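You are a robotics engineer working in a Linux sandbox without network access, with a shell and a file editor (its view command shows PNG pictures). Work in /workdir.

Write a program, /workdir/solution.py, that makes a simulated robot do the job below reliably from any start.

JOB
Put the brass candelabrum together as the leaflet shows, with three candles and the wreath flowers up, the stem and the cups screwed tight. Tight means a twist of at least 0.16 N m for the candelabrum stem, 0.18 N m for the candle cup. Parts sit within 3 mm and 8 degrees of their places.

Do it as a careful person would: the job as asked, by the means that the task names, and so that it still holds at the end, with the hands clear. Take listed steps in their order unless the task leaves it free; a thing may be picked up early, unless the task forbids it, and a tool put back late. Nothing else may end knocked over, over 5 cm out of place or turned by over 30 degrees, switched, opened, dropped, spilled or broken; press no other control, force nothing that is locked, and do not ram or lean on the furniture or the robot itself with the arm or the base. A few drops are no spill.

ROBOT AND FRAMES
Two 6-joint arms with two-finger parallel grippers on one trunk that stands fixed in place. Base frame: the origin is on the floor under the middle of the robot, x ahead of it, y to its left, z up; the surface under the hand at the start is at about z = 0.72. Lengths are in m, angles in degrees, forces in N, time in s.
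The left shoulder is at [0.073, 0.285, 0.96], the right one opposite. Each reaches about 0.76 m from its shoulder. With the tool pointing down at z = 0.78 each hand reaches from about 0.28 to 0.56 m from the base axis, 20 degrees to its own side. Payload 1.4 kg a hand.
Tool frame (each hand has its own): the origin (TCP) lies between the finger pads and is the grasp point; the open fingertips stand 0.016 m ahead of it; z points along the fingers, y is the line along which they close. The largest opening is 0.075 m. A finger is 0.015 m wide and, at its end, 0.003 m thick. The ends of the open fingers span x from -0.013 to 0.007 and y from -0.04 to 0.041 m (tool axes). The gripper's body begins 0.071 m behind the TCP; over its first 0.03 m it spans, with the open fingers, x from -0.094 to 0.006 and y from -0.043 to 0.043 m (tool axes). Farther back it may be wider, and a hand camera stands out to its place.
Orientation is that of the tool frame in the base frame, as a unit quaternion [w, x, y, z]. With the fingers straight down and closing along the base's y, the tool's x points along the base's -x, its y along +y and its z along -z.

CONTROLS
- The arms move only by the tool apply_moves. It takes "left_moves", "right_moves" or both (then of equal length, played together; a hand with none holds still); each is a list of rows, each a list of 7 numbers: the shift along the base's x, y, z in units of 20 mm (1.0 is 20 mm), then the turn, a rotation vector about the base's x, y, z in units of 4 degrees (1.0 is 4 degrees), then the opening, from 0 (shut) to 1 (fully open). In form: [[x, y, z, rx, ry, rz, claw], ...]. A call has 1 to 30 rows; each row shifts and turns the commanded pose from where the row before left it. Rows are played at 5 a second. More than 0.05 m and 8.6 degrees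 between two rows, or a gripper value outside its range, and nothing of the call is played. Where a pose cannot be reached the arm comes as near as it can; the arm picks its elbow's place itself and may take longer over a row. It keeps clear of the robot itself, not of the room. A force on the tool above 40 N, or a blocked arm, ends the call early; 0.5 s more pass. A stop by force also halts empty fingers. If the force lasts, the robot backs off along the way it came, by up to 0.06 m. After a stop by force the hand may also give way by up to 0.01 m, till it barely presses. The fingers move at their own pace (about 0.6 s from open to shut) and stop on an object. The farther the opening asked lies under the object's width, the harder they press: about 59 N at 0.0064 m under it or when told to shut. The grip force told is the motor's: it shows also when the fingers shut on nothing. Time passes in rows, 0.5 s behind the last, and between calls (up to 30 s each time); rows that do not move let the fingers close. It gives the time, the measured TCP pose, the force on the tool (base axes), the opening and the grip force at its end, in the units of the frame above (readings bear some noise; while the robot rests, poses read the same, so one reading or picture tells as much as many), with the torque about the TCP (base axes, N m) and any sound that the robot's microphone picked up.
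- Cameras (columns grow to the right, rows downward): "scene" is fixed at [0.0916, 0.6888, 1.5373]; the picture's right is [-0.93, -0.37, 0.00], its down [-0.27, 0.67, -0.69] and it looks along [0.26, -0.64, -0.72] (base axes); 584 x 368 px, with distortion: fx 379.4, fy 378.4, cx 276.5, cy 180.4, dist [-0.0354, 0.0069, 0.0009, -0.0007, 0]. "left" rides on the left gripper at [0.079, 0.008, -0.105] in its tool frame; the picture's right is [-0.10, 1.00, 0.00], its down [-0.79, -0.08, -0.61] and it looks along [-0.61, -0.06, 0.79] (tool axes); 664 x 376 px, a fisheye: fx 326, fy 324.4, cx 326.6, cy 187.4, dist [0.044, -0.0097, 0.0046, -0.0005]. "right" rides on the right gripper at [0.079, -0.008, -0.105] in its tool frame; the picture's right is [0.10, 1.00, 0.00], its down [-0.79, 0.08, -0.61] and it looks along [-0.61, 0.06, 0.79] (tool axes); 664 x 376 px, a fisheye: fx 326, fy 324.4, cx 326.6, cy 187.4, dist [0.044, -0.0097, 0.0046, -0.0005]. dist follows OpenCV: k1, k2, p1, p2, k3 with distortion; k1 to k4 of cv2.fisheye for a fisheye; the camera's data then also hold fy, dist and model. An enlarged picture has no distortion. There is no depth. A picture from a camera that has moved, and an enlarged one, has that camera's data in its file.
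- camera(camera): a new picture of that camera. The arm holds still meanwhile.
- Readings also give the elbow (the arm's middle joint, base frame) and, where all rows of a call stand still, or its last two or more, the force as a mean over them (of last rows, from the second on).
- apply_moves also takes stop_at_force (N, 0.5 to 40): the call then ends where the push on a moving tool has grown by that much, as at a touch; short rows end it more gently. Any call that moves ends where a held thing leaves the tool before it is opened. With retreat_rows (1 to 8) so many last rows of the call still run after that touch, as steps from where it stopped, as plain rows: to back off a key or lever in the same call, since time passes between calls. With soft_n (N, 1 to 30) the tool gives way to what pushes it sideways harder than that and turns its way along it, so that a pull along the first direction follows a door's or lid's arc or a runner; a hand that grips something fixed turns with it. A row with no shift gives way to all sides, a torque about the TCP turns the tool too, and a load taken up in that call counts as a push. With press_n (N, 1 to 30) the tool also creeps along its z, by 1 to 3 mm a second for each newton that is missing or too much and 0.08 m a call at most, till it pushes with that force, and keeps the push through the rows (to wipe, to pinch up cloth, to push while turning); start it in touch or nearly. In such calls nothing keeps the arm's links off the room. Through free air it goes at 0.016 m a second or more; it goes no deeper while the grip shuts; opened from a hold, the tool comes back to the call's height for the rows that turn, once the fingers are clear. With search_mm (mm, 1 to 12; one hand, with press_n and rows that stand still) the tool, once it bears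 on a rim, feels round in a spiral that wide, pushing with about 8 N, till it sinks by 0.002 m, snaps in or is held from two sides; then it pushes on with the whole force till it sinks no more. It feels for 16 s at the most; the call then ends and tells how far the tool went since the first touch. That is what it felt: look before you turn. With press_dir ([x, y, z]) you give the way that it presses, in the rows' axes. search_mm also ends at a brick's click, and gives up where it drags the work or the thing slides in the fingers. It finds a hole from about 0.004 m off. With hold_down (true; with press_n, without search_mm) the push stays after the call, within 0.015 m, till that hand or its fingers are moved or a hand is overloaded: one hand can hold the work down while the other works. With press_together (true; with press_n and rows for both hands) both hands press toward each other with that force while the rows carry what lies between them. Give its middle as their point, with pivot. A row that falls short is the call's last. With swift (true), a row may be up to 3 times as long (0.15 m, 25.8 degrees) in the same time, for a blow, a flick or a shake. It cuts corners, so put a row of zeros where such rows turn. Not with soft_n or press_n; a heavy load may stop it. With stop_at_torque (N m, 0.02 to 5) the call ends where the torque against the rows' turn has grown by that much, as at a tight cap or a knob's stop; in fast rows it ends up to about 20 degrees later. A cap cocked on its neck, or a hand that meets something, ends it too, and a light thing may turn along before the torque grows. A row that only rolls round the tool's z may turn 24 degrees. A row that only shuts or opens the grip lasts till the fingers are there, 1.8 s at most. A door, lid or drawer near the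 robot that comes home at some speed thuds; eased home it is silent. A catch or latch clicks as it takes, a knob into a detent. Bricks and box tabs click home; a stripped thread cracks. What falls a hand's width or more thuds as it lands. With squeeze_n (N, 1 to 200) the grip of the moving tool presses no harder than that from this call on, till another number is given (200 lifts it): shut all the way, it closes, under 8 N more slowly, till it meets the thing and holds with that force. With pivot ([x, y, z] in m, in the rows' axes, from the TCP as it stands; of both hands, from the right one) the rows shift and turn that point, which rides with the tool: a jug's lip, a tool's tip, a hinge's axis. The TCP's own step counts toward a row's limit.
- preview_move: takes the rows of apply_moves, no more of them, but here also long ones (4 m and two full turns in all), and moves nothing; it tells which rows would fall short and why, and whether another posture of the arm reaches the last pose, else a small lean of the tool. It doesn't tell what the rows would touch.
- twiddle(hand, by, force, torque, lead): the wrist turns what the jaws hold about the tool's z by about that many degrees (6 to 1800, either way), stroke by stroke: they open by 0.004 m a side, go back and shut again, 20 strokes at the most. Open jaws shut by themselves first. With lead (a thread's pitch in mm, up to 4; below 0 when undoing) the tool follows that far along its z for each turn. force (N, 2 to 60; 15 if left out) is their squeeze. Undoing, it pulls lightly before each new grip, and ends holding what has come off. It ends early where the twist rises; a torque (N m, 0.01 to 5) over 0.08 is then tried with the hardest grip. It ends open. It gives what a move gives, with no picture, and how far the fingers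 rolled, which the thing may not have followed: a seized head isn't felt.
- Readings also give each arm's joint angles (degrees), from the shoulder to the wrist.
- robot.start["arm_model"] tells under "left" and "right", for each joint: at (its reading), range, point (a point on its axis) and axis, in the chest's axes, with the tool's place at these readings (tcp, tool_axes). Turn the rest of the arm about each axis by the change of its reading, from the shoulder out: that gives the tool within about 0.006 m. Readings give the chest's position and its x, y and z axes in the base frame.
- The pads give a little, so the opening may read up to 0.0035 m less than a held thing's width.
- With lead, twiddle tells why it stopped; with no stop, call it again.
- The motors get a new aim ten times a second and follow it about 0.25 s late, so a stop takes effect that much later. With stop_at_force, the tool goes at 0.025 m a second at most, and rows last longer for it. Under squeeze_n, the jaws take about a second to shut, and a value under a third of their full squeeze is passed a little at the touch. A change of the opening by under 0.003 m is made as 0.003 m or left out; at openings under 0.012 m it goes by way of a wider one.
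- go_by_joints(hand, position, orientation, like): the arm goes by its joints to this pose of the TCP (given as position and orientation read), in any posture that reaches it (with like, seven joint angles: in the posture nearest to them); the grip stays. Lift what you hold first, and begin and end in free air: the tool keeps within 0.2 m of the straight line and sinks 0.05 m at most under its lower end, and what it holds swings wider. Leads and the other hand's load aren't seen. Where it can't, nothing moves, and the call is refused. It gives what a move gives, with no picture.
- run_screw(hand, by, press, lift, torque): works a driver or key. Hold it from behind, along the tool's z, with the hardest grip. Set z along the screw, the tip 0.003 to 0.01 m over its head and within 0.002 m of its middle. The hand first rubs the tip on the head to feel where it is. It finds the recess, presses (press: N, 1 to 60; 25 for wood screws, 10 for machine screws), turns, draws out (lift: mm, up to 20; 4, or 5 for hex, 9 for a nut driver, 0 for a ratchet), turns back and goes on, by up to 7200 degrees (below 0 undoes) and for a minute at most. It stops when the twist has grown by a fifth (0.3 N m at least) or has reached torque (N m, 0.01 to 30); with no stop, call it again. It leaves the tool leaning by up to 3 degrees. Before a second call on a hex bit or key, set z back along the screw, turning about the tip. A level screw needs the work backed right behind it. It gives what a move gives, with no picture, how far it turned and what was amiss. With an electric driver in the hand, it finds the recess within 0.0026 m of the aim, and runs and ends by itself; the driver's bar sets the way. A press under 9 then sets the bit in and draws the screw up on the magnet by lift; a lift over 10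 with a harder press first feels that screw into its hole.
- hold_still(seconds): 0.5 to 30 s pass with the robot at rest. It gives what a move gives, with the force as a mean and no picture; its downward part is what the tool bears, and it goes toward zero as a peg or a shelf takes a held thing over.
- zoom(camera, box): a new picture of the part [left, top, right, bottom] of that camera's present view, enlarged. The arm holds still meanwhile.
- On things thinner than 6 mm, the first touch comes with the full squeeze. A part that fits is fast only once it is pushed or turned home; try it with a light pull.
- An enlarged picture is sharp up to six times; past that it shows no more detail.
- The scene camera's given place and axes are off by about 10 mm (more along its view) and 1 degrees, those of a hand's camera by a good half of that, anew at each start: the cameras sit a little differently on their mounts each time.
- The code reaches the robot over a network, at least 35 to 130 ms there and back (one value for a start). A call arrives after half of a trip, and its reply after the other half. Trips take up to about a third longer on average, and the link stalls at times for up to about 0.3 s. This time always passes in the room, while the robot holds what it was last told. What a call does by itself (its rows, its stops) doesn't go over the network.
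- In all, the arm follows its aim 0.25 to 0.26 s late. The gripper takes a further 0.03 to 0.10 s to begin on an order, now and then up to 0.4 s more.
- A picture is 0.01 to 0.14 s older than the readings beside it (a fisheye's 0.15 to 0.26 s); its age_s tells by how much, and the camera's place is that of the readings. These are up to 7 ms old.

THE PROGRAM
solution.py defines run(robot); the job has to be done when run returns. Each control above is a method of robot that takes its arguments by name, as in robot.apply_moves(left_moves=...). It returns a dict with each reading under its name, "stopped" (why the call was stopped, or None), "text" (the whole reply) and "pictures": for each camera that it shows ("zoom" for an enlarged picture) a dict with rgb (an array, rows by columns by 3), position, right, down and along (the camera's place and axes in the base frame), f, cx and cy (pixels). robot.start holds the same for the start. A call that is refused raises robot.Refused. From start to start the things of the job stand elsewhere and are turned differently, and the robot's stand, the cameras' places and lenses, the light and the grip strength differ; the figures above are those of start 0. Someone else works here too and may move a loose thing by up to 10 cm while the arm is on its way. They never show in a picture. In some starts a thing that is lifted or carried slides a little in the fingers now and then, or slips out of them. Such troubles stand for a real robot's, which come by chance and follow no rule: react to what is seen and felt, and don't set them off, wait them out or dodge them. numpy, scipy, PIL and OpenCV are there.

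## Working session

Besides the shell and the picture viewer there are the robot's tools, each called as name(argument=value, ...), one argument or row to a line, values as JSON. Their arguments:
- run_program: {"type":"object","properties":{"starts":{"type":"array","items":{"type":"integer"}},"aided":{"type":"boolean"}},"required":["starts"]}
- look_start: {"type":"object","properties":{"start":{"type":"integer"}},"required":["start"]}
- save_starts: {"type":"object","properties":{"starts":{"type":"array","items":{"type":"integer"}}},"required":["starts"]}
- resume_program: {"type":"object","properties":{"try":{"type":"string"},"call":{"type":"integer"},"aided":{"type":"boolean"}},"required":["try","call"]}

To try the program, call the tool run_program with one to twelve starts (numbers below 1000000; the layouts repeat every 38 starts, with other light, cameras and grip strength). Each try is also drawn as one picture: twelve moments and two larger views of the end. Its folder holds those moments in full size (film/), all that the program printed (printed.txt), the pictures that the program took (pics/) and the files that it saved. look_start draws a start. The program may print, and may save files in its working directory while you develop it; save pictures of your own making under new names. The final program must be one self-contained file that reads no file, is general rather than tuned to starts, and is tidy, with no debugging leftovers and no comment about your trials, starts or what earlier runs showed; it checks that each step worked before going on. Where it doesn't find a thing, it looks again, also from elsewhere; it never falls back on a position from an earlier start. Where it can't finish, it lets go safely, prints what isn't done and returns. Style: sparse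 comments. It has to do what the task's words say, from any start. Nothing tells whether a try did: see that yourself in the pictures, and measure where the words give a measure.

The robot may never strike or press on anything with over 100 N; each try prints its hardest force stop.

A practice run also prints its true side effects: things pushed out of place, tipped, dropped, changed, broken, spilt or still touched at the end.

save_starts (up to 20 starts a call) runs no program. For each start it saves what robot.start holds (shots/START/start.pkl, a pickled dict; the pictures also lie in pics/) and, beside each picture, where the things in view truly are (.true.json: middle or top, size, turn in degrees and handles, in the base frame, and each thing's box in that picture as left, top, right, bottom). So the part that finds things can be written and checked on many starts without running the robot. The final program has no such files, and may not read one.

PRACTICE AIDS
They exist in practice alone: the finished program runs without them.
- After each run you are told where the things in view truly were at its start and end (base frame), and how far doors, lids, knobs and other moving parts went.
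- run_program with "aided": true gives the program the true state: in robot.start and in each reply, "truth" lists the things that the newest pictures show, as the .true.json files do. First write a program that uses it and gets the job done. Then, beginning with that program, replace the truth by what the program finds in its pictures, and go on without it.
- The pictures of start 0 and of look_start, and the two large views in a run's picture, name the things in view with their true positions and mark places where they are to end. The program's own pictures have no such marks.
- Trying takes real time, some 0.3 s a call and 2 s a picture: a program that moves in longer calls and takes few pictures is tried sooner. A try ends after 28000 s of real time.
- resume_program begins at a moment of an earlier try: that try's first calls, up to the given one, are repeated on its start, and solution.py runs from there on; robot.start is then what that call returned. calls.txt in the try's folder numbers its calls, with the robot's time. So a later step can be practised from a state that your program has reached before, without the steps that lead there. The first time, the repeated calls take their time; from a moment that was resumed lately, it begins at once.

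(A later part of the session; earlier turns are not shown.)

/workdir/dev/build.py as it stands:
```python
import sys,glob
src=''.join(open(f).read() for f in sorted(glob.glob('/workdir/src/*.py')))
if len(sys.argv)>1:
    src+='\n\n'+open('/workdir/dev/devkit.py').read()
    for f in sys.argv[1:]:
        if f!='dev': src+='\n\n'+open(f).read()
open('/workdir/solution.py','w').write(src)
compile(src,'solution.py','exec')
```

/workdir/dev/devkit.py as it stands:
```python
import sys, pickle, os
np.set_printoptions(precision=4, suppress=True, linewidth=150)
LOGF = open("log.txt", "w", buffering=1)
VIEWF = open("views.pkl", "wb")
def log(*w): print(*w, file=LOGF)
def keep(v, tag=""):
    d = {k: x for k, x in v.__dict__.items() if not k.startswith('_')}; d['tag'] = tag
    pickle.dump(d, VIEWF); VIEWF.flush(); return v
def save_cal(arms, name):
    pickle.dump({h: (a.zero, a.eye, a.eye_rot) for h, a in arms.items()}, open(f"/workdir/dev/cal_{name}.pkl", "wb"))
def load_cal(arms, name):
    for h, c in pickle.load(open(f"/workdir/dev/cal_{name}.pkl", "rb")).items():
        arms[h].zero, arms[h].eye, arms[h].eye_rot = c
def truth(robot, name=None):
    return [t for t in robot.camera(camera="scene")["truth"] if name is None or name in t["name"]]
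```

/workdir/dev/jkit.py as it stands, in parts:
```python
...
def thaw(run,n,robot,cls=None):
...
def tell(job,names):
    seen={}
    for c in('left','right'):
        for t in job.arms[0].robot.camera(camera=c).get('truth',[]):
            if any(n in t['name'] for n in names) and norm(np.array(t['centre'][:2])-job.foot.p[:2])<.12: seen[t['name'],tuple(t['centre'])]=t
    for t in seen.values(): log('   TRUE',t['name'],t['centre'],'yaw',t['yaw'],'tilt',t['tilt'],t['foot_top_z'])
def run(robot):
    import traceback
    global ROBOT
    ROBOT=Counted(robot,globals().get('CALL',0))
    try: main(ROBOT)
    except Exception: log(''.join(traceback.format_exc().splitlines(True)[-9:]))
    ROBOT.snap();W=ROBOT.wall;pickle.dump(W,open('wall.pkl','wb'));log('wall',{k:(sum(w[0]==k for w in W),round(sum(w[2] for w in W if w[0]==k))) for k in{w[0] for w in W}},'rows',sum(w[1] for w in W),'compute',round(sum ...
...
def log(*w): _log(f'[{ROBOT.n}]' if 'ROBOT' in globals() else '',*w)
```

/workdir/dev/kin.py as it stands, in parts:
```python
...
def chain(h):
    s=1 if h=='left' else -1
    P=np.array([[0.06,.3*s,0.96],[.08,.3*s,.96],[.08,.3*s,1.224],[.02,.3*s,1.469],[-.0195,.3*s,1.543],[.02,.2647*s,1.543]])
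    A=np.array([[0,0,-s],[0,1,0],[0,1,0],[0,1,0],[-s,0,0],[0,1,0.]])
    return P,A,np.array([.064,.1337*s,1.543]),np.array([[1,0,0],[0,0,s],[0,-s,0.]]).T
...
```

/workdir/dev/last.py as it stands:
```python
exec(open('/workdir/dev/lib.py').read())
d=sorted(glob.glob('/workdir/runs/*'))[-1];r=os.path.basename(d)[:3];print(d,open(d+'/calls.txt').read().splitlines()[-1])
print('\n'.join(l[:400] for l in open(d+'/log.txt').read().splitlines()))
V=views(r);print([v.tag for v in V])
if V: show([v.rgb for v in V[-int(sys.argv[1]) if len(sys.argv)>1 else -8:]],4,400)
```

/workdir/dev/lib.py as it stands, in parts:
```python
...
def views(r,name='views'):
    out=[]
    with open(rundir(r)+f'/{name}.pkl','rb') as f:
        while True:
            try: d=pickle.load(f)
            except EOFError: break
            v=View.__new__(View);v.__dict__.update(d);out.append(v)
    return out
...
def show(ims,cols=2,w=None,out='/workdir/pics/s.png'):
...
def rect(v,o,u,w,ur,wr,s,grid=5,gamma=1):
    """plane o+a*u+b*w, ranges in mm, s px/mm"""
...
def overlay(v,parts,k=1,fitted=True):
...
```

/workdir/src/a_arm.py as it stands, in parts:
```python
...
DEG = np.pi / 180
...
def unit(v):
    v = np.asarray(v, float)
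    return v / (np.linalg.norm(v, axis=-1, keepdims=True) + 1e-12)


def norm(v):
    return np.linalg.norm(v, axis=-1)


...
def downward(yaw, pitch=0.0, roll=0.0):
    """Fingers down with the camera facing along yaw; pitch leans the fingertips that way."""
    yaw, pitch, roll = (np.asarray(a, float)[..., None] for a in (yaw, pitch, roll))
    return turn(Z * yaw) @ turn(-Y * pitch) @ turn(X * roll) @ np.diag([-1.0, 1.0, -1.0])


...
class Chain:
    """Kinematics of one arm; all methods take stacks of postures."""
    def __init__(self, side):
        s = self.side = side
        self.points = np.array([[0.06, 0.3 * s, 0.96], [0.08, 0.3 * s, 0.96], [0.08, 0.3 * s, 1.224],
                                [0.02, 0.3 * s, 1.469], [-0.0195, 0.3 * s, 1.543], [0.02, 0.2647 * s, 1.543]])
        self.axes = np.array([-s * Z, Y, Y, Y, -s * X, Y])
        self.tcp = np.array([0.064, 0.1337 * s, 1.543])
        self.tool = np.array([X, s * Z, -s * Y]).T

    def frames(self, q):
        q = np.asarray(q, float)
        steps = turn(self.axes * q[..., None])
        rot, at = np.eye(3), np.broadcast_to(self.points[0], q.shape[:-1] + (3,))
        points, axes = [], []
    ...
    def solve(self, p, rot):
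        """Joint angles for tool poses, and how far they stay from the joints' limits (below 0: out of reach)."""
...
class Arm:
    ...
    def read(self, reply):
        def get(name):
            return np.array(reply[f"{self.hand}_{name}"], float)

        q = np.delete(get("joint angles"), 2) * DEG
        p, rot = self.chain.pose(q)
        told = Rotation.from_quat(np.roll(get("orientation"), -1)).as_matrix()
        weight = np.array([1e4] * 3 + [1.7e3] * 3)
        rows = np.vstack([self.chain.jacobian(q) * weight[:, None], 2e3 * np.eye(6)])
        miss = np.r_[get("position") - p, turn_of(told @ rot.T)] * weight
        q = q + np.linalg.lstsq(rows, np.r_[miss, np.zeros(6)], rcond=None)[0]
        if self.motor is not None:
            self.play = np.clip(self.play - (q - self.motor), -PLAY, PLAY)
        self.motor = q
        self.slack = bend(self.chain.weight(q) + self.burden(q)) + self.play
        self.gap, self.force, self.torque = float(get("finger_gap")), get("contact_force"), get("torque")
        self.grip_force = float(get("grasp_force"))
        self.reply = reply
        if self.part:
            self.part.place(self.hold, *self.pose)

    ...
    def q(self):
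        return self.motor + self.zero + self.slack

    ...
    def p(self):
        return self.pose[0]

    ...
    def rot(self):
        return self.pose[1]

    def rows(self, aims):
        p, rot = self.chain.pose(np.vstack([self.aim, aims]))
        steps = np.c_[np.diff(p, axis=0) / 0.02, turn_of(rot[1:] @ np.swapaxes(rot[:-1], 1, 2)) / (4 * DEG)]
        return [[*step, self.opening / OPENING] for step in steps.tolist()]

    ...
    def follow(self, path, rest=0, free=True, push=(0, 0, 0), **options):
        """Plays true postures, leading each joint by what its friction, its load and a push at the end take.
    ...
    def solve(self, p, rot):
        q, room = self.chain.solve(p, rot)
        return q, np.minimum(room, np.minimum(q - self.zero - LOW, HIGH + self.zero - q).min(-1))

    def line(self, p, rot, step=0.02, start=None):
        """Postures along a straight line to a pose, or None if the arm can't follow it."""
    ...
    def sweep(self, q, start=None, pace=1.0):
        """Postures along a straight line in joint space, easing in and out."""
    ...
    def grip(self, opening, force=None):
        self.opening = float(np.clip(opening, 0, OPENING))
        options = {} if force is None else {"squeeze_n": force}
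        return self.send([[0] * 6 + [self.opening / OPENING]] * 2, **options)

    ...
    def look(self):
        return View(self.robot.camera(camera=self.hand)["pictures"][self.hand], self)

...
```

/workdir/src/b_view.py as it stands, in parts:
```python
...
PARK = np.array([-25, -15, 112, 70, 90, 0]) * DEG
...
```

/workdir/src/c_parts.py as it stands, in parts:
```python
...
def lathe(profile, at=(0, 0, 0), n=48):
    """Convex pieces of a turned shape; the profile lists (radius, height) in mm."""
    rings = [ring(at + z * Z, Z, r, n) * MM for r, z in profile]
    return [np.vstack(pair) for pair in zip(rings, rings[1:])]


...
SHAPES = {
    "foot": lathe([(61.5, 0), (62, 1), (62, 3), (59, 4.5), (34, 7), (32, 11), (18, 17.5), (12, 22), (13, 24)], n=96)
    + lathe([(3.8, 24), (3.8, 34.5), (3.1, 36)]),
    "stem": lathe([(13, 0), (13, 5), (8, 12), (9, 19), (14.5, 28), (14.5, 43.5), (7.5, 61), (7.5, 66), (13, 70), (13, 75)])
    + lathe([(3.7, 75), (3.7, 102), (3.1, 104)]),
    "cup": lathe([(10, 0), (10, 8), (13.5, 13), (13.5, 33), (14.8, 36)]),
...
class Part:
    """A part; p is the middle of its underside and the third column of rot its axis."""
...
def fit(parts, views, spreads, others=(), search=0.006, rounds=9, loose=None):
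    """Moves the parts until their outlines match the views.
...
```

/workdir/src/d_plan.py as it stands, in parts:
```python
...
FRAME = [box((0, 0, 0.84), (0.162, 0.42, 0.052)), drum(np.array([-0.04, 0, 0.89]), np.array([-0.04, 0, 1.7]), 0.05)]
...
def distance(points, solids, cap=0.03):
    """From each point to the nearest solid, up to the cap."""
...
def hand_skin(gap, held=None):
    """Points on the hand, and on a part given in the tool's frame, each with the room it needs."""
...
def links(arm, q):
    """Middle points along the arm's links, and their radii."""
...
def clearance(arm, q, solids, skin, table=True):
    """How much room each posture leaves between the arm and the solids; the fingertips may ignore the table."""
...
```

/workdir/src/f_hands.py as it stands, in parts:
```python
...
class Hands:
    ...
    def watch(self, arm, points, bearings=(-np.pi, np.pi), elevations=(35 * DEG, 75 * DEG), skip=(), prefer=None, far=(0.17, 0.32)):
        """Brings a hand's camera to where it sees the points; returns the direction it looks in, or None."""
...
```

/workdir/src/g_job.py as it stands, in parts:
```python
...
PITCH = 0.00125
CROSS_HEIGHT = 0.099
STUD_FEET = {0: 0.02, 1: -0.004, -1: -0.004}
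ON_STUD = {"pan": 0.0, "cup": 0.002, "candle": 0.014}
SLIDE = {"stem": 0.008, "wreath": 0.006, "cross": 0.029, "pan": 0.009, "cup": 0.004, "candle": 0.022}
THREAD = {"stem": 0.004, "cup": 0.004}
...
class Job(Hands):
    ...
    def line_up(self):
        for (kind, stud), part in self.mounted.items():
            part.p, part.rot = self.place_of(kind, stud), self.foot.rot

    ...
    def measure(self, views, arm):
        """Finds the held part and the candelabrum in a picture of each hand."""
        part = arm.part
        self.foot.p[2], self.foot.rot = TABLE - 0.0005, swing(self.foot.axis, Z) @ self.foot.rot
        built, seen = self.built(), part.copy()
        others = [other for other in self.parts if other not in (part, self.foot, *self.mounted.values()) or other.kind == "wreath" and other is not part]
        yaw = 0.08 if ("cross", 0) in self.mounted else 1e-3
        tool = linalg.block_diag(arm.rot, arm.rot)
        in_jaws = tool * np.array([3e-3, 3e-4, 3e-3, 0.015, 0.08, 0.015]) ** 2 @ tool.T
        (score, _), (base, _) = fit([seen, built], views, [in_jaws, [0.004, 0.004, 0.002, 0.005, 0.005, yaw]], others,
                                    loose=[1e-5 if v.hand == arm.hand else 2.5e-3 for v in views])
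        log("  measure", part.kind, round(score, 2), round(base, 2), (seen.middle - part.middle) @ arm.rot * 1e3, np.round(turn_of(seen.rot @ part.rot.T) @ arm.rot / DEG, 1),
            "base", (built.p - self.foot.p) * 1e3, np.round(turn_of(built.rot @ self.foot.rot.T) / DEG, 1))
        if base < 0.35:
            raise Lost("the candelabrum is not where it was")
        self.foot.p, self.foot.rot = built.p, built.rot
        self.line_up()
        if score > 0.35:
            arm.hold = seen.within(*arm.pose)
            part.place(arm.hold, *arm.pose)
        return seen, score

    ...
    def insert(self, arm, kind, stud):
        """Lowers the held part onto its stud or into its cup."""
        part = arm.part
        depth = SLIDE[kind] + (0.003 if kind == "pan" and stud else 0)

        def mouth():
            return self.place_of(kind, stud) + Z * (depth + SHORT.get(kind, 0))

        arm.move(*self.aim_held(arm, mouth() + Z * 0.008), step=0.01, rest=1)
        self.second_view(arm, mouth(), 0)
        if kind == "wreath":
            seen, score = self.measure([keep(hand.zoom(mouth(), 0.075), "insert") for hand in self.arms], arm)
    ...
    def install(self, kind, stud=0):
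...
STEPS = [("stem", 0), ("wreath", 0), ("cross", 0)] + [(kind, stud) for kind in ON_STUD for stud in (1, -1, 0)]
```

```bash
cd /workdir && python3 dev/last.py 16
```

```text
/workdir/runs/043_start1 202 412.6 s camera
[107] plan wreath 0 1.55 left
[111]   refine wreath 0.83 [-0.4075  2.8661  0.0763]
[112] pick wreath left [ 0.6194 -0.4838 -0.4436] tilt 14.0 [-0.     -0.0412  0.032 ]
[114]   gap 0.0252 6.5
[120]   measure wreath 0.68 0.76 [-0.6221 -0.0251  1.8457] [-0.  -1.2  0. ] base [-0.2154 -1.7072 -1.4967] [ 0.1  0.5 -0. ]
[121]   down [-2.6055  2.3321 -9.414 ] [-3.2  2.4  0.9] 0.006
[127]    TRUE candelabrum foot [0.327, -0.018, 0.738] yaw 4.0 tilt 0 [0.72, 0.756]
[127]    TRUE box wreath [0.325, -0.018, 0.736] yaw -170.0 tilt 0 [0.726, 0.747]
[127] == done wreath 0
[127] plan cross 0 0.29 left
[131]   refine cross 0.74 [ 1.5904 -0.5749 -0.1487]
[133] pick cross left [ 0.9292 -1.1208 -0.2158] tilt 5.0 [0.0011 0.     0.013 ]
[135]   gap 0.0255 59.4
[141]   measure cross 0.56 0.71 [-0.3108  0.296  -0.7242] [ 0.6  0.8 -0.4] base [ 0.0623 -0.6573 -2.6679] [0.1 0.6 0. ]
[143]   peck [-0.2 -0.2] [ 0.4698  0.0196 -9.353 ] [ 0.2  0.5 -1.5]
[144]   down [  0.1176   0.4615 -24.8488] [ 1.5 -1.6  4.7] 0.029
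[146]   measure cross 0.65 0.7 [ 0.7389 -0.0293  0.0197] [-0.5 -0.2  0.2] base [-0.0138  0.4651 -2.4861] [0.1 0.1 0. ]
[146]   seen down [  0.7337   0.5816 -25.1283]
[152]    TRUE candelabrum foot [0.327, -0.018, 0.738] yaw 4.0 tilt 0 [0.72, 0.756]
[152]    TRUE cross arm [0.326, -0.018, 0.806] yaw -50.0 tilt 0 [0.775, 0.837]
[152] == done cross 0
[152] plan pan 1 0.43 right
[157]   refine pan 0.77 [ 0.5706  1.881  -0.6631]
[159] pick pan right [-0.7541 -0.0581 -1.7683] tilt 0.0 [0.    0.    0.015]
[161]   gap 0.0528 17.6
[167]   measure pan 0.71 0.81 [-3.142   0.3035  3.9994] [-0.   2.2 -0.1] base [-0.0827  2.2877 -3.8235] [0.6 0.9 0.5]
[169]   peck [-0.2 -0.2] [-0.4152 -0.259  -7.9246] [0.3 0.4 0.3]
[170]   down [ -2.1266  -1.1205 -15.3175] [-1.1  0.3  2. ] 0.012
[172]   measure pan 0.66 0.72 [ 3.4389  0.6872 -3.4713] [1.3 1.  0. ] base [-1.0972  2.0717 -3.304 ] [ 1.1  0.8 -3.1]
[172]   seen down [ -0.8922   1.3468 -11.8347]
[178]    TRUE candelabrum foot [0.327, -0.018, 0.738] yaw 4.0 tilt 0 [0.72, 0.756]
[178]    TRUE drip pan [0.381, -0.087, 0.819] yaw -90.0 tilt 0 [0.813, 0.825]
[178] == done pan 1
[178] plan pan -1 0.53 left
[182]   refine pan 0.88 [ 0.167   0.5438 -0.499 ]
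[183] pick pan left [ 1.4005  1.5829 -0.8994] tilt 0.0 [0.    0.    0.015]
[185]   gap 0.0525 17.4
[191]   measure pan 0.8 0.76 [ 0.7236  0.0564 -2.1069] [ 1.2 -1.   0. ] base [ 0.5634 -4.8224 -0.4748] [0.  0.8 1. ]
[193]   peck [-0.2 -0.2] [-0.5843  0.5453 -8.4979] [0.4 2.2 1.1]
[194]   down [ -0.7543   0.3529 -10.8088] [1.  0.1 1.4] 0.012
[196]   measure pan 0.76 0.8 [-0.9393 -0.3099  1.1075] [-0.6 -0.7 -0.1] base [ 0.3259  0.621  -0.867 ] [0.2 0.5 0.3]
[196]   seen down [  0.1782  -0.5411 -11.5453]
[202]    TRUE candelabrum foot [0.327, -0.018, 0.738] yaw 4.0 tilt 0 [0.72, 0.756]
[202]    TRUE drip pan [0.381, -0.087, 0.819] yaw -89.0 tilt 0 [0.813, 0.825]
[202]    TRUE drip pan [0.272, 0.051, 0.819] yaw 140.0 tilt 0 [0.813, 0.825]
[202] == done pan -1
[202] wall {'apply_moves': (65, 157), 'zoom': (22, 25), 'camera': (8, 8)} rows 522 compute 6
['insert', 'insert', 'placed', 'insert', 'insert', 'down', 'down', 'placed', 'insert', 'insert', 'down', 'down', 'placed', 'insert', 'insert', 'down', 'down', 'placed']
```

View /workdir/pics/s.png

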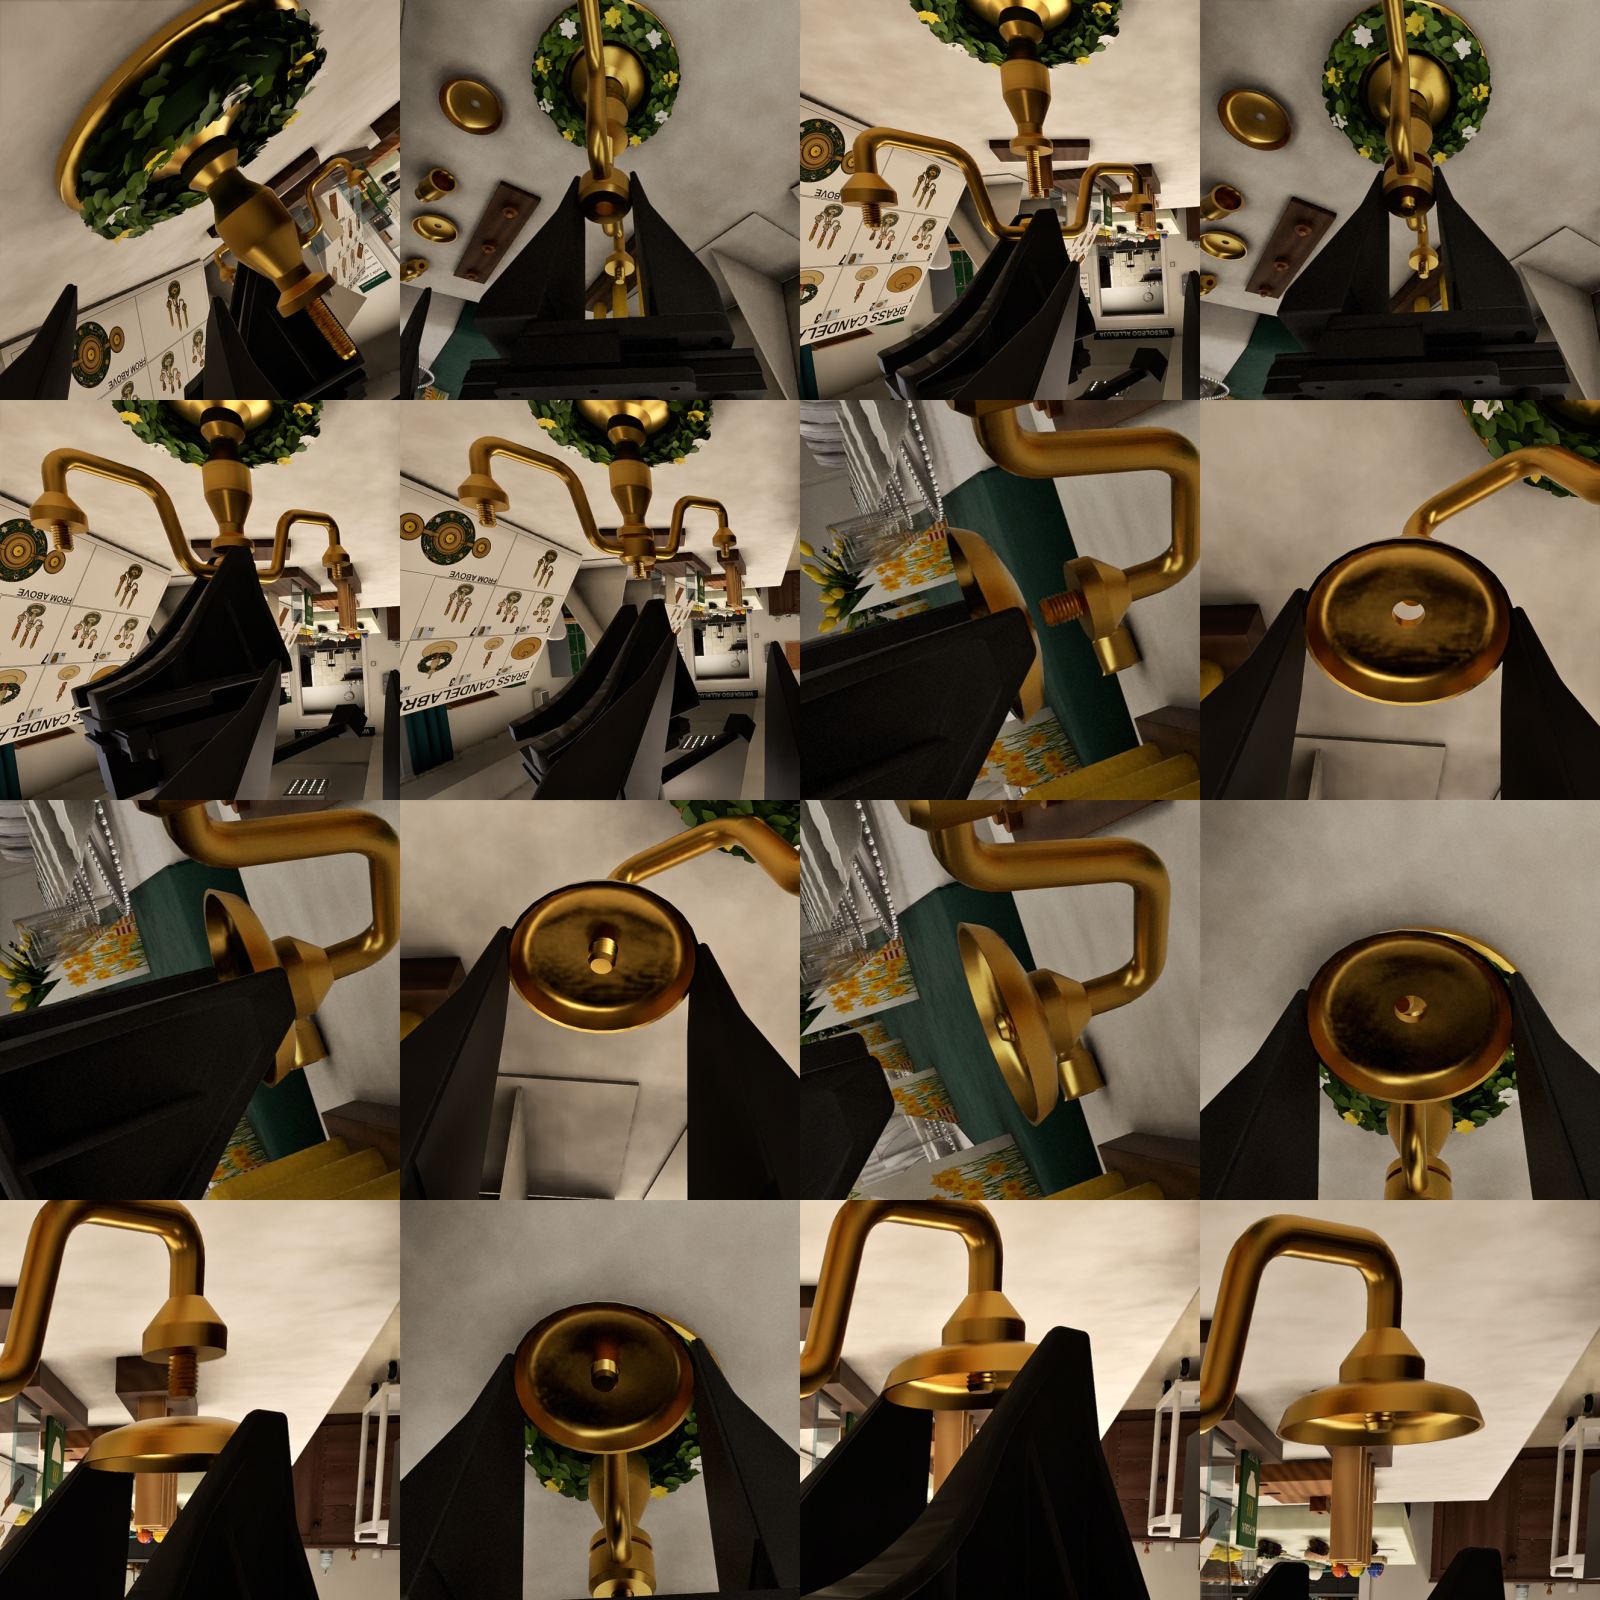

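```bash
cd /workdir && cat > dev/t13.py <<'EOF'
exec(open('dev/lib.py').read());exec(open('dev/jkit.py').read().split('def run(')[0])
job=thaw('043',152,None);V=views('043')
v=V[7];print(v.tag)
f=job.foot;f.p[2]=.7195;job.line_up()
stem=job.mounted['stem',0];cr=job.mounted['cross',0]
base=Part('foot',f.p,f.rot,SHAPES['foot']+[k+Z*.024 for k in SHAPES['stem']])
print(fit([base,cr],[v,V[5],V[6]][:1],[[.002,.002,.003,.002,.002,.001],[.002,.002,.003,.01,.01,.05]],[job.mounted['wreath',0]])[0][0],base.p,cr.p,cr.p-base.p)
side=unit(np.cross(Z,base.p-v.p))
a=rect(v,base.p,side,Z,(-40,40),(60,135),8,gamma=.7)
show([a,overlay(v,[base,cr])],2,700)
EOF
python3 dev/t13.py
```

```text
placed
0.7523809523809524 [ 0.324  -0.0184  0.7166] [ 0.3247 -0.018   0.814 ] [0.0007 0.0004 0.0974]
```

View /workdir/pics/s.png

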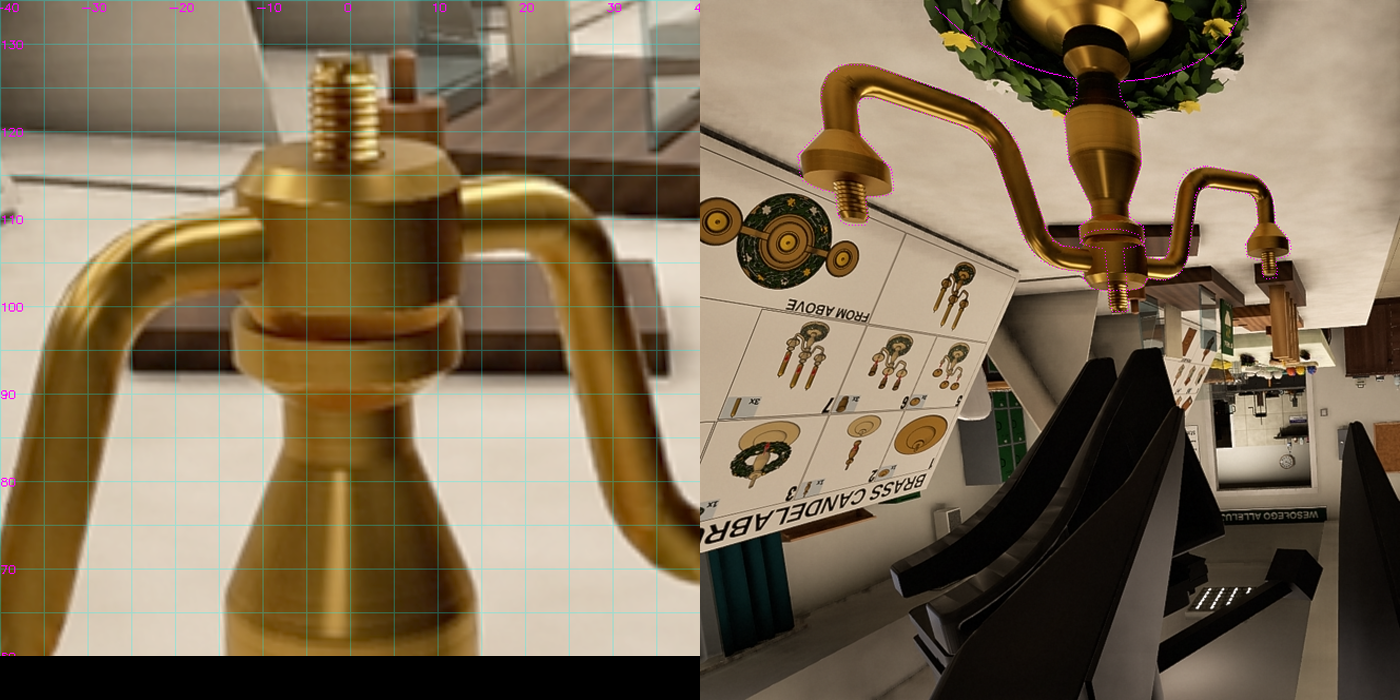

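```bash
cd /workdir && python3 - <<'EOF'
s=open('src/c_parts.py').read()
s=s.replace("(7.5, 61), (7.5, 66), (13, 70), (13, 75)])","(7.5, 60), (7.5, 65), (13, 69.5), (13, 73)])").replace("lathe([(3.7, 75), (3.7, 102), (3.1, 104)])","lathe([(3.7, 73), (3.7, 102.5), (3.1, 104.5)])")
open('src/c_parts.py','w').write(s)
s=open('src/g_job.py').read()
s=s.replace("CROSS_HEIGHT = 0.099","CROSS_HEIGHT = 0.097").replace('"cross": 0.029, "pan": 0.009','"cross": 0.0315, "pan": 0.012').replace('depth = SLIDE[kind] + (0.003 if kind == "pan" and stud else 0)','depth = SLIDE[kind]')
s=s.replace('"cup": 0.004, "candle": 0.022','"cup": 0.006, "candle": 0.022').replace("TABLE - 0.0005, swing","TABLE, swing")
open('src/g_job.py','w').write(s)
s=open('src/a_arm.py').read()
s=s.replace('''        self.tool = np.array([X, s * Z, -s * Y]).T
''','''        self.tool = np.array([X, s * Z, -s * Y]).T
        self.offset = np.zeros(3)

    def shift(self, step):
        self.points, self.tcp, self.offset = self.points + step, self.tcp + step, self.offset + step
''').replace('miss = np.r_[get("position") - p,','miss = np.r_[get("position") + self.chain.offset - p,')
open('src/a_arm.py','w').write(s)
EOF
cat > dev/e20.py <<'EOF'
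CALL=202
def main(robot):
    job=thaw('043',CALL,robot)
    for a in job.arms: a.chain.offset=np.zeros(3);a.chain.shift(Z*.002)
    for kind,stud in STEPS[5:]:
        job.install(kind,stud);tell(job,[kind,'foot','cross']);log('== done',kind,stud)
EOF
python3 dev/build.py dev/jkit.py dev/e20.py
```

```text
(no output)
```

resume_program(
  try="043_start1",
  call=202,
  aided=true,
)

```text
start 1: the program ran to its end; ended at 675 s after 106 calls; force stops 0; side effects: none; picture: runs/044_start1/film.png
truly, at the start (base frame, m): candelabrum foot middle [0.232, 0.021, 0.738], turned 5.0 degrees; box wreath middle [0.407, 0.115, 0.73], turned -168.0 degrees; cross arm middle [0.447, 0.319, 0.771], turned -17.0 degrees; drip pan middle [0.406, -0.298, 0.726], turned -157.0 degrees; table candle middle [0.498, -0.189, 0.783], turned -82.0 degrees; drip pan middle [0.236, -0.103, 0.726], turned 114.0 degrees; table candle middle [0.508, -0.263, 0.783], turned -82.0 degrees; drip pan middle [0.241, -0.301, 0.726], turned -116.0 degrees; table candle middle [0.519, -0.337, 0.783], turned -82.0 degrees; candelabrum stem middle [0.278, 0.26, 0.734], turned 150.0 degrees; candle cup middle [0.226, -0.218, 0.734], turned -113.0 degrees; candle cup middle [0.232, -0.409, 0.734], turned 61.0 degrees; candle cup middle [0.456, -0.412, 0.734], turned -166.0 degrees; drip pan board middle [0.31, -0.295, 0.731], turned -90.0 degrees; candle block middle [0.508, -0.263, 0.733], turned -82.0 degrees; rattle leaflet middle [0.671, -0.26, 0.853], turned 90.0 degrees
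truly, at the end (base frame, m): candelabrum foot middle [0.327, -0.018, 0.738], turned 4.0 degrees; box wreath middle [0.325, -0.017, 0.736], turned -170.0 degrees; cross arm middle [0.326, -0.016, 0.807], turned -73.0 degrees; drip pan middle [0.351, -0.102, 0.814], turned -113.0 degrees; table candle middle [0.498, -0.189, 0.783], turned -82.0 degrees; drip pan middle [0.301, 0.067, 0.825], turned 117.0 degrees; table candle middle [0.508, -0.263, 0.783], turned -82.0 degrees; drip pan middle [0.327, -0.018, 0.844], turned -172.0 degrees; table candle middle [0.519, -0.337, 0.783], turned -82.0 degrees; candelabrum stem middle [0.327, -0.018, 0.796], turned -32.0 degrees; candle cup middle [0.351, -0.102, 0.829], turned -157.0 degrees; candle cup middle [0.232, -0.409, 0.734], turned 61.0 degrees; candle cup middle [0.456, -0.412, 0.734], turned -166.0 degrees; drip pan board middle [0.31, -0.295, 0.731], turned -90.0 degrees; fork middle [0.145, -0.651, 0.766], turned 0.0 degrees; grooved post middle [0.32, 0.52, 0.784], turned 0.0 degrees
```

```bash
cd /workdir && python3 dev/last.py 12
```

```text
/workdir/runs/044_start1 308 674.5 s apply_moves
[202] plan pan 0 0.81 right
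[206]   refine pan 1.0 [-0.4183  1.6761  0.914 ]
[207] pick pan right [-2.0951  0.0823  0.6846] tilt 20.0 [-0.0053  0.      0.0145]
[209]   gap 0.0528 17.3
[215]   measure pan 0.73 0.61 [ 5.0363  0.2582 -3.7725] [0.3 0.6 0.1] base [-2.075   2.2492  6.3534] [-0.1  0.3  0.7]
[217]   peck [-0.2 -0.2] [-3.2387  0.2541 -1.3791] [-3.  -2.6  3.3]
[220]   peck [ 0.2 -0.2] [-0.8928 -0.1536 -8.634 ] [-2.3 -0.6  0.1]
[221]   down [ -0.3343  -0.1261 -11.7954] [-0.6 -1.   4. ] 0.012
[223]   measure pan 0.57 0.56 [-1.6611  0.0033  0.9171] [0.  2.2 0. ] base [ 0.6281 -0.9812  4.3125] [-0.   0.5  0.2]
[223]   seen down [ -0.5352   0.5117 -11.1779]
[229]    TRUE candelabrum foot [0.327, -0.018, 0.738] yaw 4.0 tilt 0 [0.72, 0.756]
[229]    TRUE cross arm [0.326, -0.018, 0.806] yaw -51.0 tilt 0 [0.775, 0.837]
[229]    TRUE drip pan [0.381, -0.087, 0.819] yaw -89.0 tilt 0 [0.813, 0.825]
[229]    TRUE drip pan [0.272, 0.051, 0.819] yaw 140.0 tilt 0 [0.813, 0.825]
[229]    TRUE drip pan [0.326, -0.019, 0.843] yaw -149.0 tilt 0 [0.837, 0.849]
[229] == done pan 0
[229] plan cup 1 0.98 right
[233]   refine cup 0.99 [0.1833 1.1148 0.7654]
[235] pick cup right [-1.961  -1.4384  1.525 ] tilt 70.0 [0.0191 0.     0.009 ]
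[237]   gap 0.0282 35.1
[243]   measure cup 0.64 0.78 [-0.3902  0.5275 -1.5672] [-0.3 -0.7  0.9] base [-0.7303  0.906  -0.2837] [ 0.4  0.6 -0.7]
[245]   peck [-0.2 -0.2] [ 1.5163 -0.3356 -3.8956] [ 1.2 -1.7  3.5]
[246]   down [ 0.9189 -0.416  -4.9173] [-0.2  0.1  3.5] 0.006
[248]   measure cup 0.89 0.72 [-0.8508  0.1016  0.684 ] [-0.  -0.1  0.1] base [1.3479 0.5764 0.1775] [0.6 0.  0.7]
[248]   seen down [-0.0134 -0.3689 -5.2046]
[252] screw cup right 128.1722439475136 -61.82775605248639
[259]   stroke False 190 0.0285 [-0.06  0.06  0.11] [4.3 2.  0.4] [-1.0375 -3.7323  6.0837]
[264]   stroke False 380 0.0276 [0.   0.15 0.05] [6.9 2.2 1.6] [ 0.3609 -3.6516  7.0128]
[269]   stroke False 570 0.0282 [-0.09 -0.03  0.11] [ 0.5  1.  -0.1] [ 1.732  -5.0898  4.3707]
[274]   stroke False 760 0.0282 [-0.15  0.03  0.09] [1.6 0.8 0.5] [ 0.3203 -5.7698  3.5967]
[279]   stroke False 950 0.0276 [-0.02  0.09  0.13] [ 2.  -0.6  1.1] [ 0.4693 -3.8622  3.2815]
[284]   stroke True 1090 0.0276 [-0.1  -0.08 -0.04] [-1.8 -0.3  0.1] [-3.1874 -7.9076  4.2375]
[287]   tighten None 31 0.0276 [ 0.32 -0.09  0.56] [-0.4 -1.6  4.8]
[293]   stroke True 1127 0.0279 [-0.07  0.04 -0.09] [1.2 1.3 0.2] [-5.4399 -3.1528  0.8548]
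[296]   tighten stopped in row 25 (right hand): the torque grew by the amount asked; the commanded pose is now the measured one 28 0.0276 [-0.07 -0.2   0.11] [-0.2 -0.1  0.2]
[300]    TRUE candelabrum foot [0.327, -0.018, 0.738] yaw 4.0 tilt 0 [0.72, 0.756]
[300]    TRUE cross arm [0.326, -0.016, 0.807] yaw -73.0 tilt 4 [0.769, 0.844]
[300]    TRUE candle cup [0.351, -0.102, 0.829] yaw -157.0 tilt 4 [0.81, 0.848]
[300] == done cup 1
[300] plan cup -1 1.5 right
[304]   refine cup 0.98 [-0.5407 -0.1082  0.6354]
[306] pick cup right [ 1.5332 -0.0869 38.2832] tilt 70.0 [0.0191 0.     0.009 ]
[306]   gap 0.0465 0.0
[308]   File "solution.py", line 1399, in install
    arm, goal = self.fetch(kind, stud)
                ~~~~~~~~~~^^^^^^^^^^^^
  File "solution.py", line 1311, in fetch
    if self.pick(plan.arm, part, plan.hold):
       ~~~~~~~~~^^^^^^^^^^^^^^^^^^^^^^^^^^^
  File "solution.py", line 1101, in pick
    raise Lost(f"the {part.kind} did not come along")
<run_path>.Lost: the cup did not come along

[308] wall {'zoom': (13, 15), 'apply_moves': (89, 456), 'camera': (4, 4)} rows 870 compute 4
['insert', 'insert', 'down', 'down', 'placed', 'insert', 'insert', 'down', 'down', 'placed']
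```

```bash
cd /workdir && cat > dev/e21.py <<'EOF'
CALL=304
def main(robot):
    job=thaw('044',CALL,robot);arm=job.arms[1]
    part=min([p for p in job.parts if p.kind=='cup'],key=lambda p:norm(p.p-arm.p))
    log(part.p,part.axis,arm.p,arm.rot,np.round(arm.q/DEG))
    path=arm.line(arm.p-Z*.045,arm.rot,.012)
    r=robot.preview_move(right_moves=arm.rows(path-arm.zero));log({k:v for k,v in r.items() if k!='pictures'})
    arm.follow(path);log(arm.reply['text']);log(clearance(arm,path,[],hand_skin(arm.gap),table=False))
    log(links(arm,arm.q)[0]);keep(job.arms[0].look())
    a=job.arms[0];job.watch(a,np.array([[.2,-.3,.8]]),far=(.3,.45),elevations=(.2,.8));keep(a.look())
EOF
python3 dev/build.py dev/jkit.py dev/e21.py
```

```text
(no output)
```

resume_program(
  try="044_start1",
  call=304,
)

```text
start 1: the program ran to its end; ended at 678 s after 5 calls; force stops 0; side effects: none; picture: runs/045_start1/film.png
truly, at the start (base frame, m): candelabrum foot middle [0.232, 0.021, 0.738], turned 5.0 degrees; box wreath middle [0.407, 0.115, 0.73], turned -168.0 degrees; cross arm middle [0.447, 0.319, 0.771], turned -17.0 degrees; drip pan middle [0.406, -0.298, 0.726], turned -157.0 degrees; table candle middle [0.498, -0.189, 0.783], turned -82.0 degrees; drip pan middle [0.236, -0.103, 0.726], turned 114.0 degrees; table candle middle [0.508, -0.263, 0.783], turned -82.0 degrees; drip pan middle [0.241, -0.301, 0.726], turned -116.0 degrees; table candle middle [0.519, -0.337, 0.783], turned -82.0 degrees; candelabrum stem middle [0.278, 0.26, 0.734], turned 150.0 degrees; candle cup middle [0.226, -0.218, 0.734], turned -113.0 degrees; candle cup middle [0.232, -0.409, 0.734], turned 61.0 degrees; candle cup middle [0.456, -0.412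, 0.734], turned -166.0 degrees; drip pan board middle [0.31, -0.295, 0.731], turned -90.0 degrees; candle block middle [0.508, -0.263, 0.733], turned -82.0 degrees; rattle leaflet middle [0.671, -0.26, 0.853], turned 90.0 degrees
truly, at the end (base frame, m): candelabrum foot middle [0.327, -0.018, 0.738], turned 4.0 degrees; box wreath middle [0.325, -0.017, 0.736], turned -170.0 degrees; cross arm middle [0.326, -0.016, 0.807], turned -73.0 degrees; drip pan middle [0.351, -0.102, 0.814], turned -113.0 degrees; table candle middle [0.498, -0.189, 0.783], turned -82.0 degrees; drip pan middle [0.301, 0.067, 0.825], turned 117.0 degrees; table candle middle [0.508, -0.263, 0.783], turned -82.0 degrees; drip pan middle [0.327, -0.018, 0.844], turned -172.0 degrees; table candle middle [0.519, -0.337, 0.783], turned -82.0 degrees; candelabrum stem middle [0.327, -0.018, 0.796], turned -32.0 degrees; candle cup middle [0.351, -0.102, 0.829], turned -157.0 degrees; candle cup middle [0.232, -0.409, 0.734], turned 61.0 degrees; candle cup middle [0.456, -0.412, 0.734], turned -166.0 degrees; drip pan board middle [0.31, -0.295, 0.731], turned -90.0 degrees; fork middle [0.145, -0.651, 0.766], turned 0.0 degrees; candle block middle [0.508, -0.263, 0.733], turned -82.0 degrees
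```

```bash
cd /workdir && cat runs/045*/log.txt | cut -c1-1500; python3 -c "
exec(open('dev/lib.py').read())
show([v.rgb for v in views('045')][-1:],1,1200)"
```

```text
[304] [ 0.2372 -0.3941  0.7347] [-0.4772 -0.8788 -0.0013] [ 0.2287 -0.4119  0.775 ] [[ 0.4538  0.8763  0.1616]
 [ 0.824  -0.4817  0.2983]
 [ 0.3393 -0.0022 -0.9407]] [-58.  22. 142.  27.  73.  59.]
[305] {'stopped': None, 'text': "right hand would fall short: row 1, 2, 3 (row 1: the arm would meet the robot's body; short by 0.011 m and 1.0 degrees; another posture of the arm reaches the last pose)", 'right hand would fall short': "row 1, 2, 3 (row 1: the arm would meet the robot's body; short by 0.011 m and 1.0 degrees; another posture of the arm reaches the last pose)"}
[306] time: 671.6
left_position: [0.2523, 0.3922, 1.0041]
left_orientation: [0.118, -0.204, 0.971, 0.031]
left_contact_force: [0.2, -0.2, -0.1]
left_torque: [-0.02, 0.0, 0.02]
left_finger_gap: 0.0654
left_grasp_force: 0.1
left_joint angles: [-25.1, -15.9, 0.0, 111.9, 70.0, 90.3, -1.5]
left_elbow: [0.0129, 0.2778, 1.2141]
right_position: [0.2289, -0.4137, 0.7736]
right_orientation: [-0.089, 0.848, 0.501, 0.145]
right_contact_force: [1.2, -1.1, 0.0]
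right_torque: [0.01, 0.01, 0.07]
right_finger_gap: 0.0465
right_grasp_force: 0.1
right_joint angles: [-58.4, 21.8, 0.0, 141.2, 27.2, 73.1, 59.0]
right_elbow: [0.1218, -0.4011, 1.2051]
right hand out of reach, approached as far as the arm can: row 1 (row 1: the arm would meet the robot's body; short by 0.015 m and 1.0 degrees)
right joints allow a turn about the tool's z of: [0.0, -190.0]
chest position: [0.0001, -0.0001, 0.9601]
chest axes: [[1.0, 0.0, 0.0], [0.0, 1.0, 0.0], [0.0, 0.0, 1.0]]
[306] [0.0028 0.0028 0.0028 0.0028]
[306] [[ 0.0705 -0.317   0.962 ]
 [ 0.122  -0.4006  1.2071]
 [ 0.158  -0.4589  1.1885]
 [ 0.1883 -0.5082  0.9888]
 [ 0.1817 -0.4975  0.9159]]
[309] wall {'camera': (2, 2), 'preview_move': (1, 0), 'apply_moves': (2, 5)} rows 35 compute 0
```

View /workdir/pics/s.png

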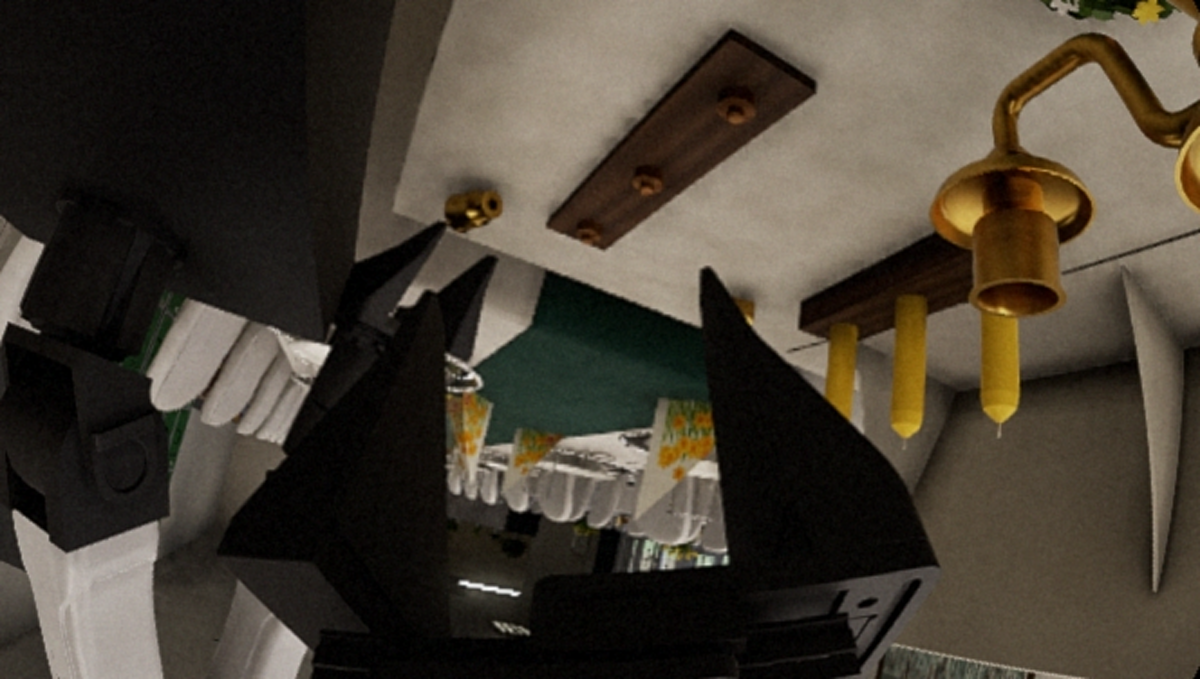

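```bash
cd /workdir; ls runs | tail -3
```

```text
043_start1
044_start1
045_start1
```

```bash
cd /workdir
cat > dev/e21.py <<'EOF'
import re
def main(robot):
    job=Job(robot);arm=job.arms[1];rng=np.random.default_rng(int(robot.start['right_position'][0]*1e4));rec=[]
    for a in job.arms: a.follow(a.sweep(PARK))
    arm.grip(.047)
    while len(rec)<160:
        p=np.array([.33,rng.uniform(-.52,.1),rng.uniform(.735,.88)]);rot=downward(rng.uniform(-np.pi,np.pi),rng.uniform(-.7,.9),rng.normal()*.1)
        P=p-np.outer(np.arange(0,.17,.002),X);q,room=arm.solve(P,np.broadcast_to(rot,(len(P),3,3)))
        c=clearance(arm,q,[],hand_skin(arm.gap)+[0,0,0,.003],table=False)
        pts=P[:,None]+hand_skin(arm.gap)[:,:3]@rot.T
        d=distance(pts,FRAME[:1],.1).min(1)
        k=np.flatnonzero(d<.05)
        if not len(k) or k[0]==0: continue
        k=np.arange(k[0],min(k[0]+44,len(P)),2)[:22]
        if room[k].min()<3*DEG or len(k)<15: continue
        path=np.vstack([np.linspace(arm.q,q[k[0]],9)[1:-1],q[k]])
        r=robot.preview_move(right_moves=arm.rows(path));rec.append((path,r['text']))
    pickle.dump(rec,open('rec.pkl','wb'))
EOF
python3 dev/build.py dev/jkit.py dev/e21.py
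```

```text
(no output)
```

run_program(
  starts=[1],
)

```text
start 1: the program ran to its end; ended at 23 s after 163 calls; force stops 0; side effects: none; picture: runs/046_start1/film.png
truly, at the start (base frame, m): candelabrum foot middle [0.232, 0.021, 0.738], turned 5.0 degrees; box wreath middle [0.407, 0.115, 0.73], turned -168.0 degrees; cross arm middle [0.447, 0.319, 0.771], turned -17.0 degrees; drip pan middle [0.406, -0.298, 0.726], turned -157.0 degrees; table candle middle [0.498, -0.189, 0.783], turned -82.0 degrees; drip pan middle [0.236, -0.103, 0.726], turned 114.0 degrees; table candle middle [0.508, -0.263, 0.783], turned -82.0 degrees; drip pan middle [0.241, -0.301, 0.726], turned -116.0 degrees; table candle middle [0.519, -0.337, 0.783], turned -82.0 degrees; candelabrum stem middle [0.278, 0.26, 0.734], turned 150.0 degrees; candle cup middle [0.226, -0.218, 0.734], turned -113.0 degrees; candle cup middle [0.232, -0.409, 0.734], turned 61.0 degrees; candle cup middle [0.456, -0.412, 0.734], turned -166.0 degrees; drip pan board middle [0.31, -0.295, 0.731], turned -90.0 degrees; candle block middle [0.508, -0.263, 0.733], turned -82.0 degrees; rattle leaflet middle [0.671, -0.26, 0.853], turned 90.0 degrees
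truly, at the end (base frame, m): candelabrum foot middle [0.232, 0.021, 0.738], turned 5.0 degrees; box wreath middle [0.407, 0.115, 0.73], turned -168.0 degrees; cross arm middle [0.447, 0.319, 0.771], turned -17.0 degrees; drip pan middle [0.406, -0.298, 0.726], turned -157.0 degrees; table candle middle [0.498, -0.189, 0.783], turned -82.0 degrees; drip pan middle [0.236, -0.103, 0.726], turned 114.0 degrees; table candle middle [0.508, -0.263, 0.783], turned -82.0 degrees; drip pan middle [0.241, -0.301, 0.726], turned -116.0 degrees; table candle middle [0.519, -0.337, 0.783], turned -82.0 degrees; candelabrum stem middle [0.278, 0.26, 0.734], turned 150.0 degrees; candle cup middle [0.226, -0.218, 0.734], turned -113.0 degrees; candle cup middle [0.232, -0.409, 0.734], turned 61.0 degrees; candle cup middle [0.456, -0.412, 0.734], turned -166.0 degrees; grooved post middle [0.32, 0.52, 0.784], turned 0.0 degrees; grooved post middle [0.32, 0.58, 0.784], turned 90.0 degrees; drip pan board middle [0.31, -0.295, 0.731], turned -90.0 degrees
```

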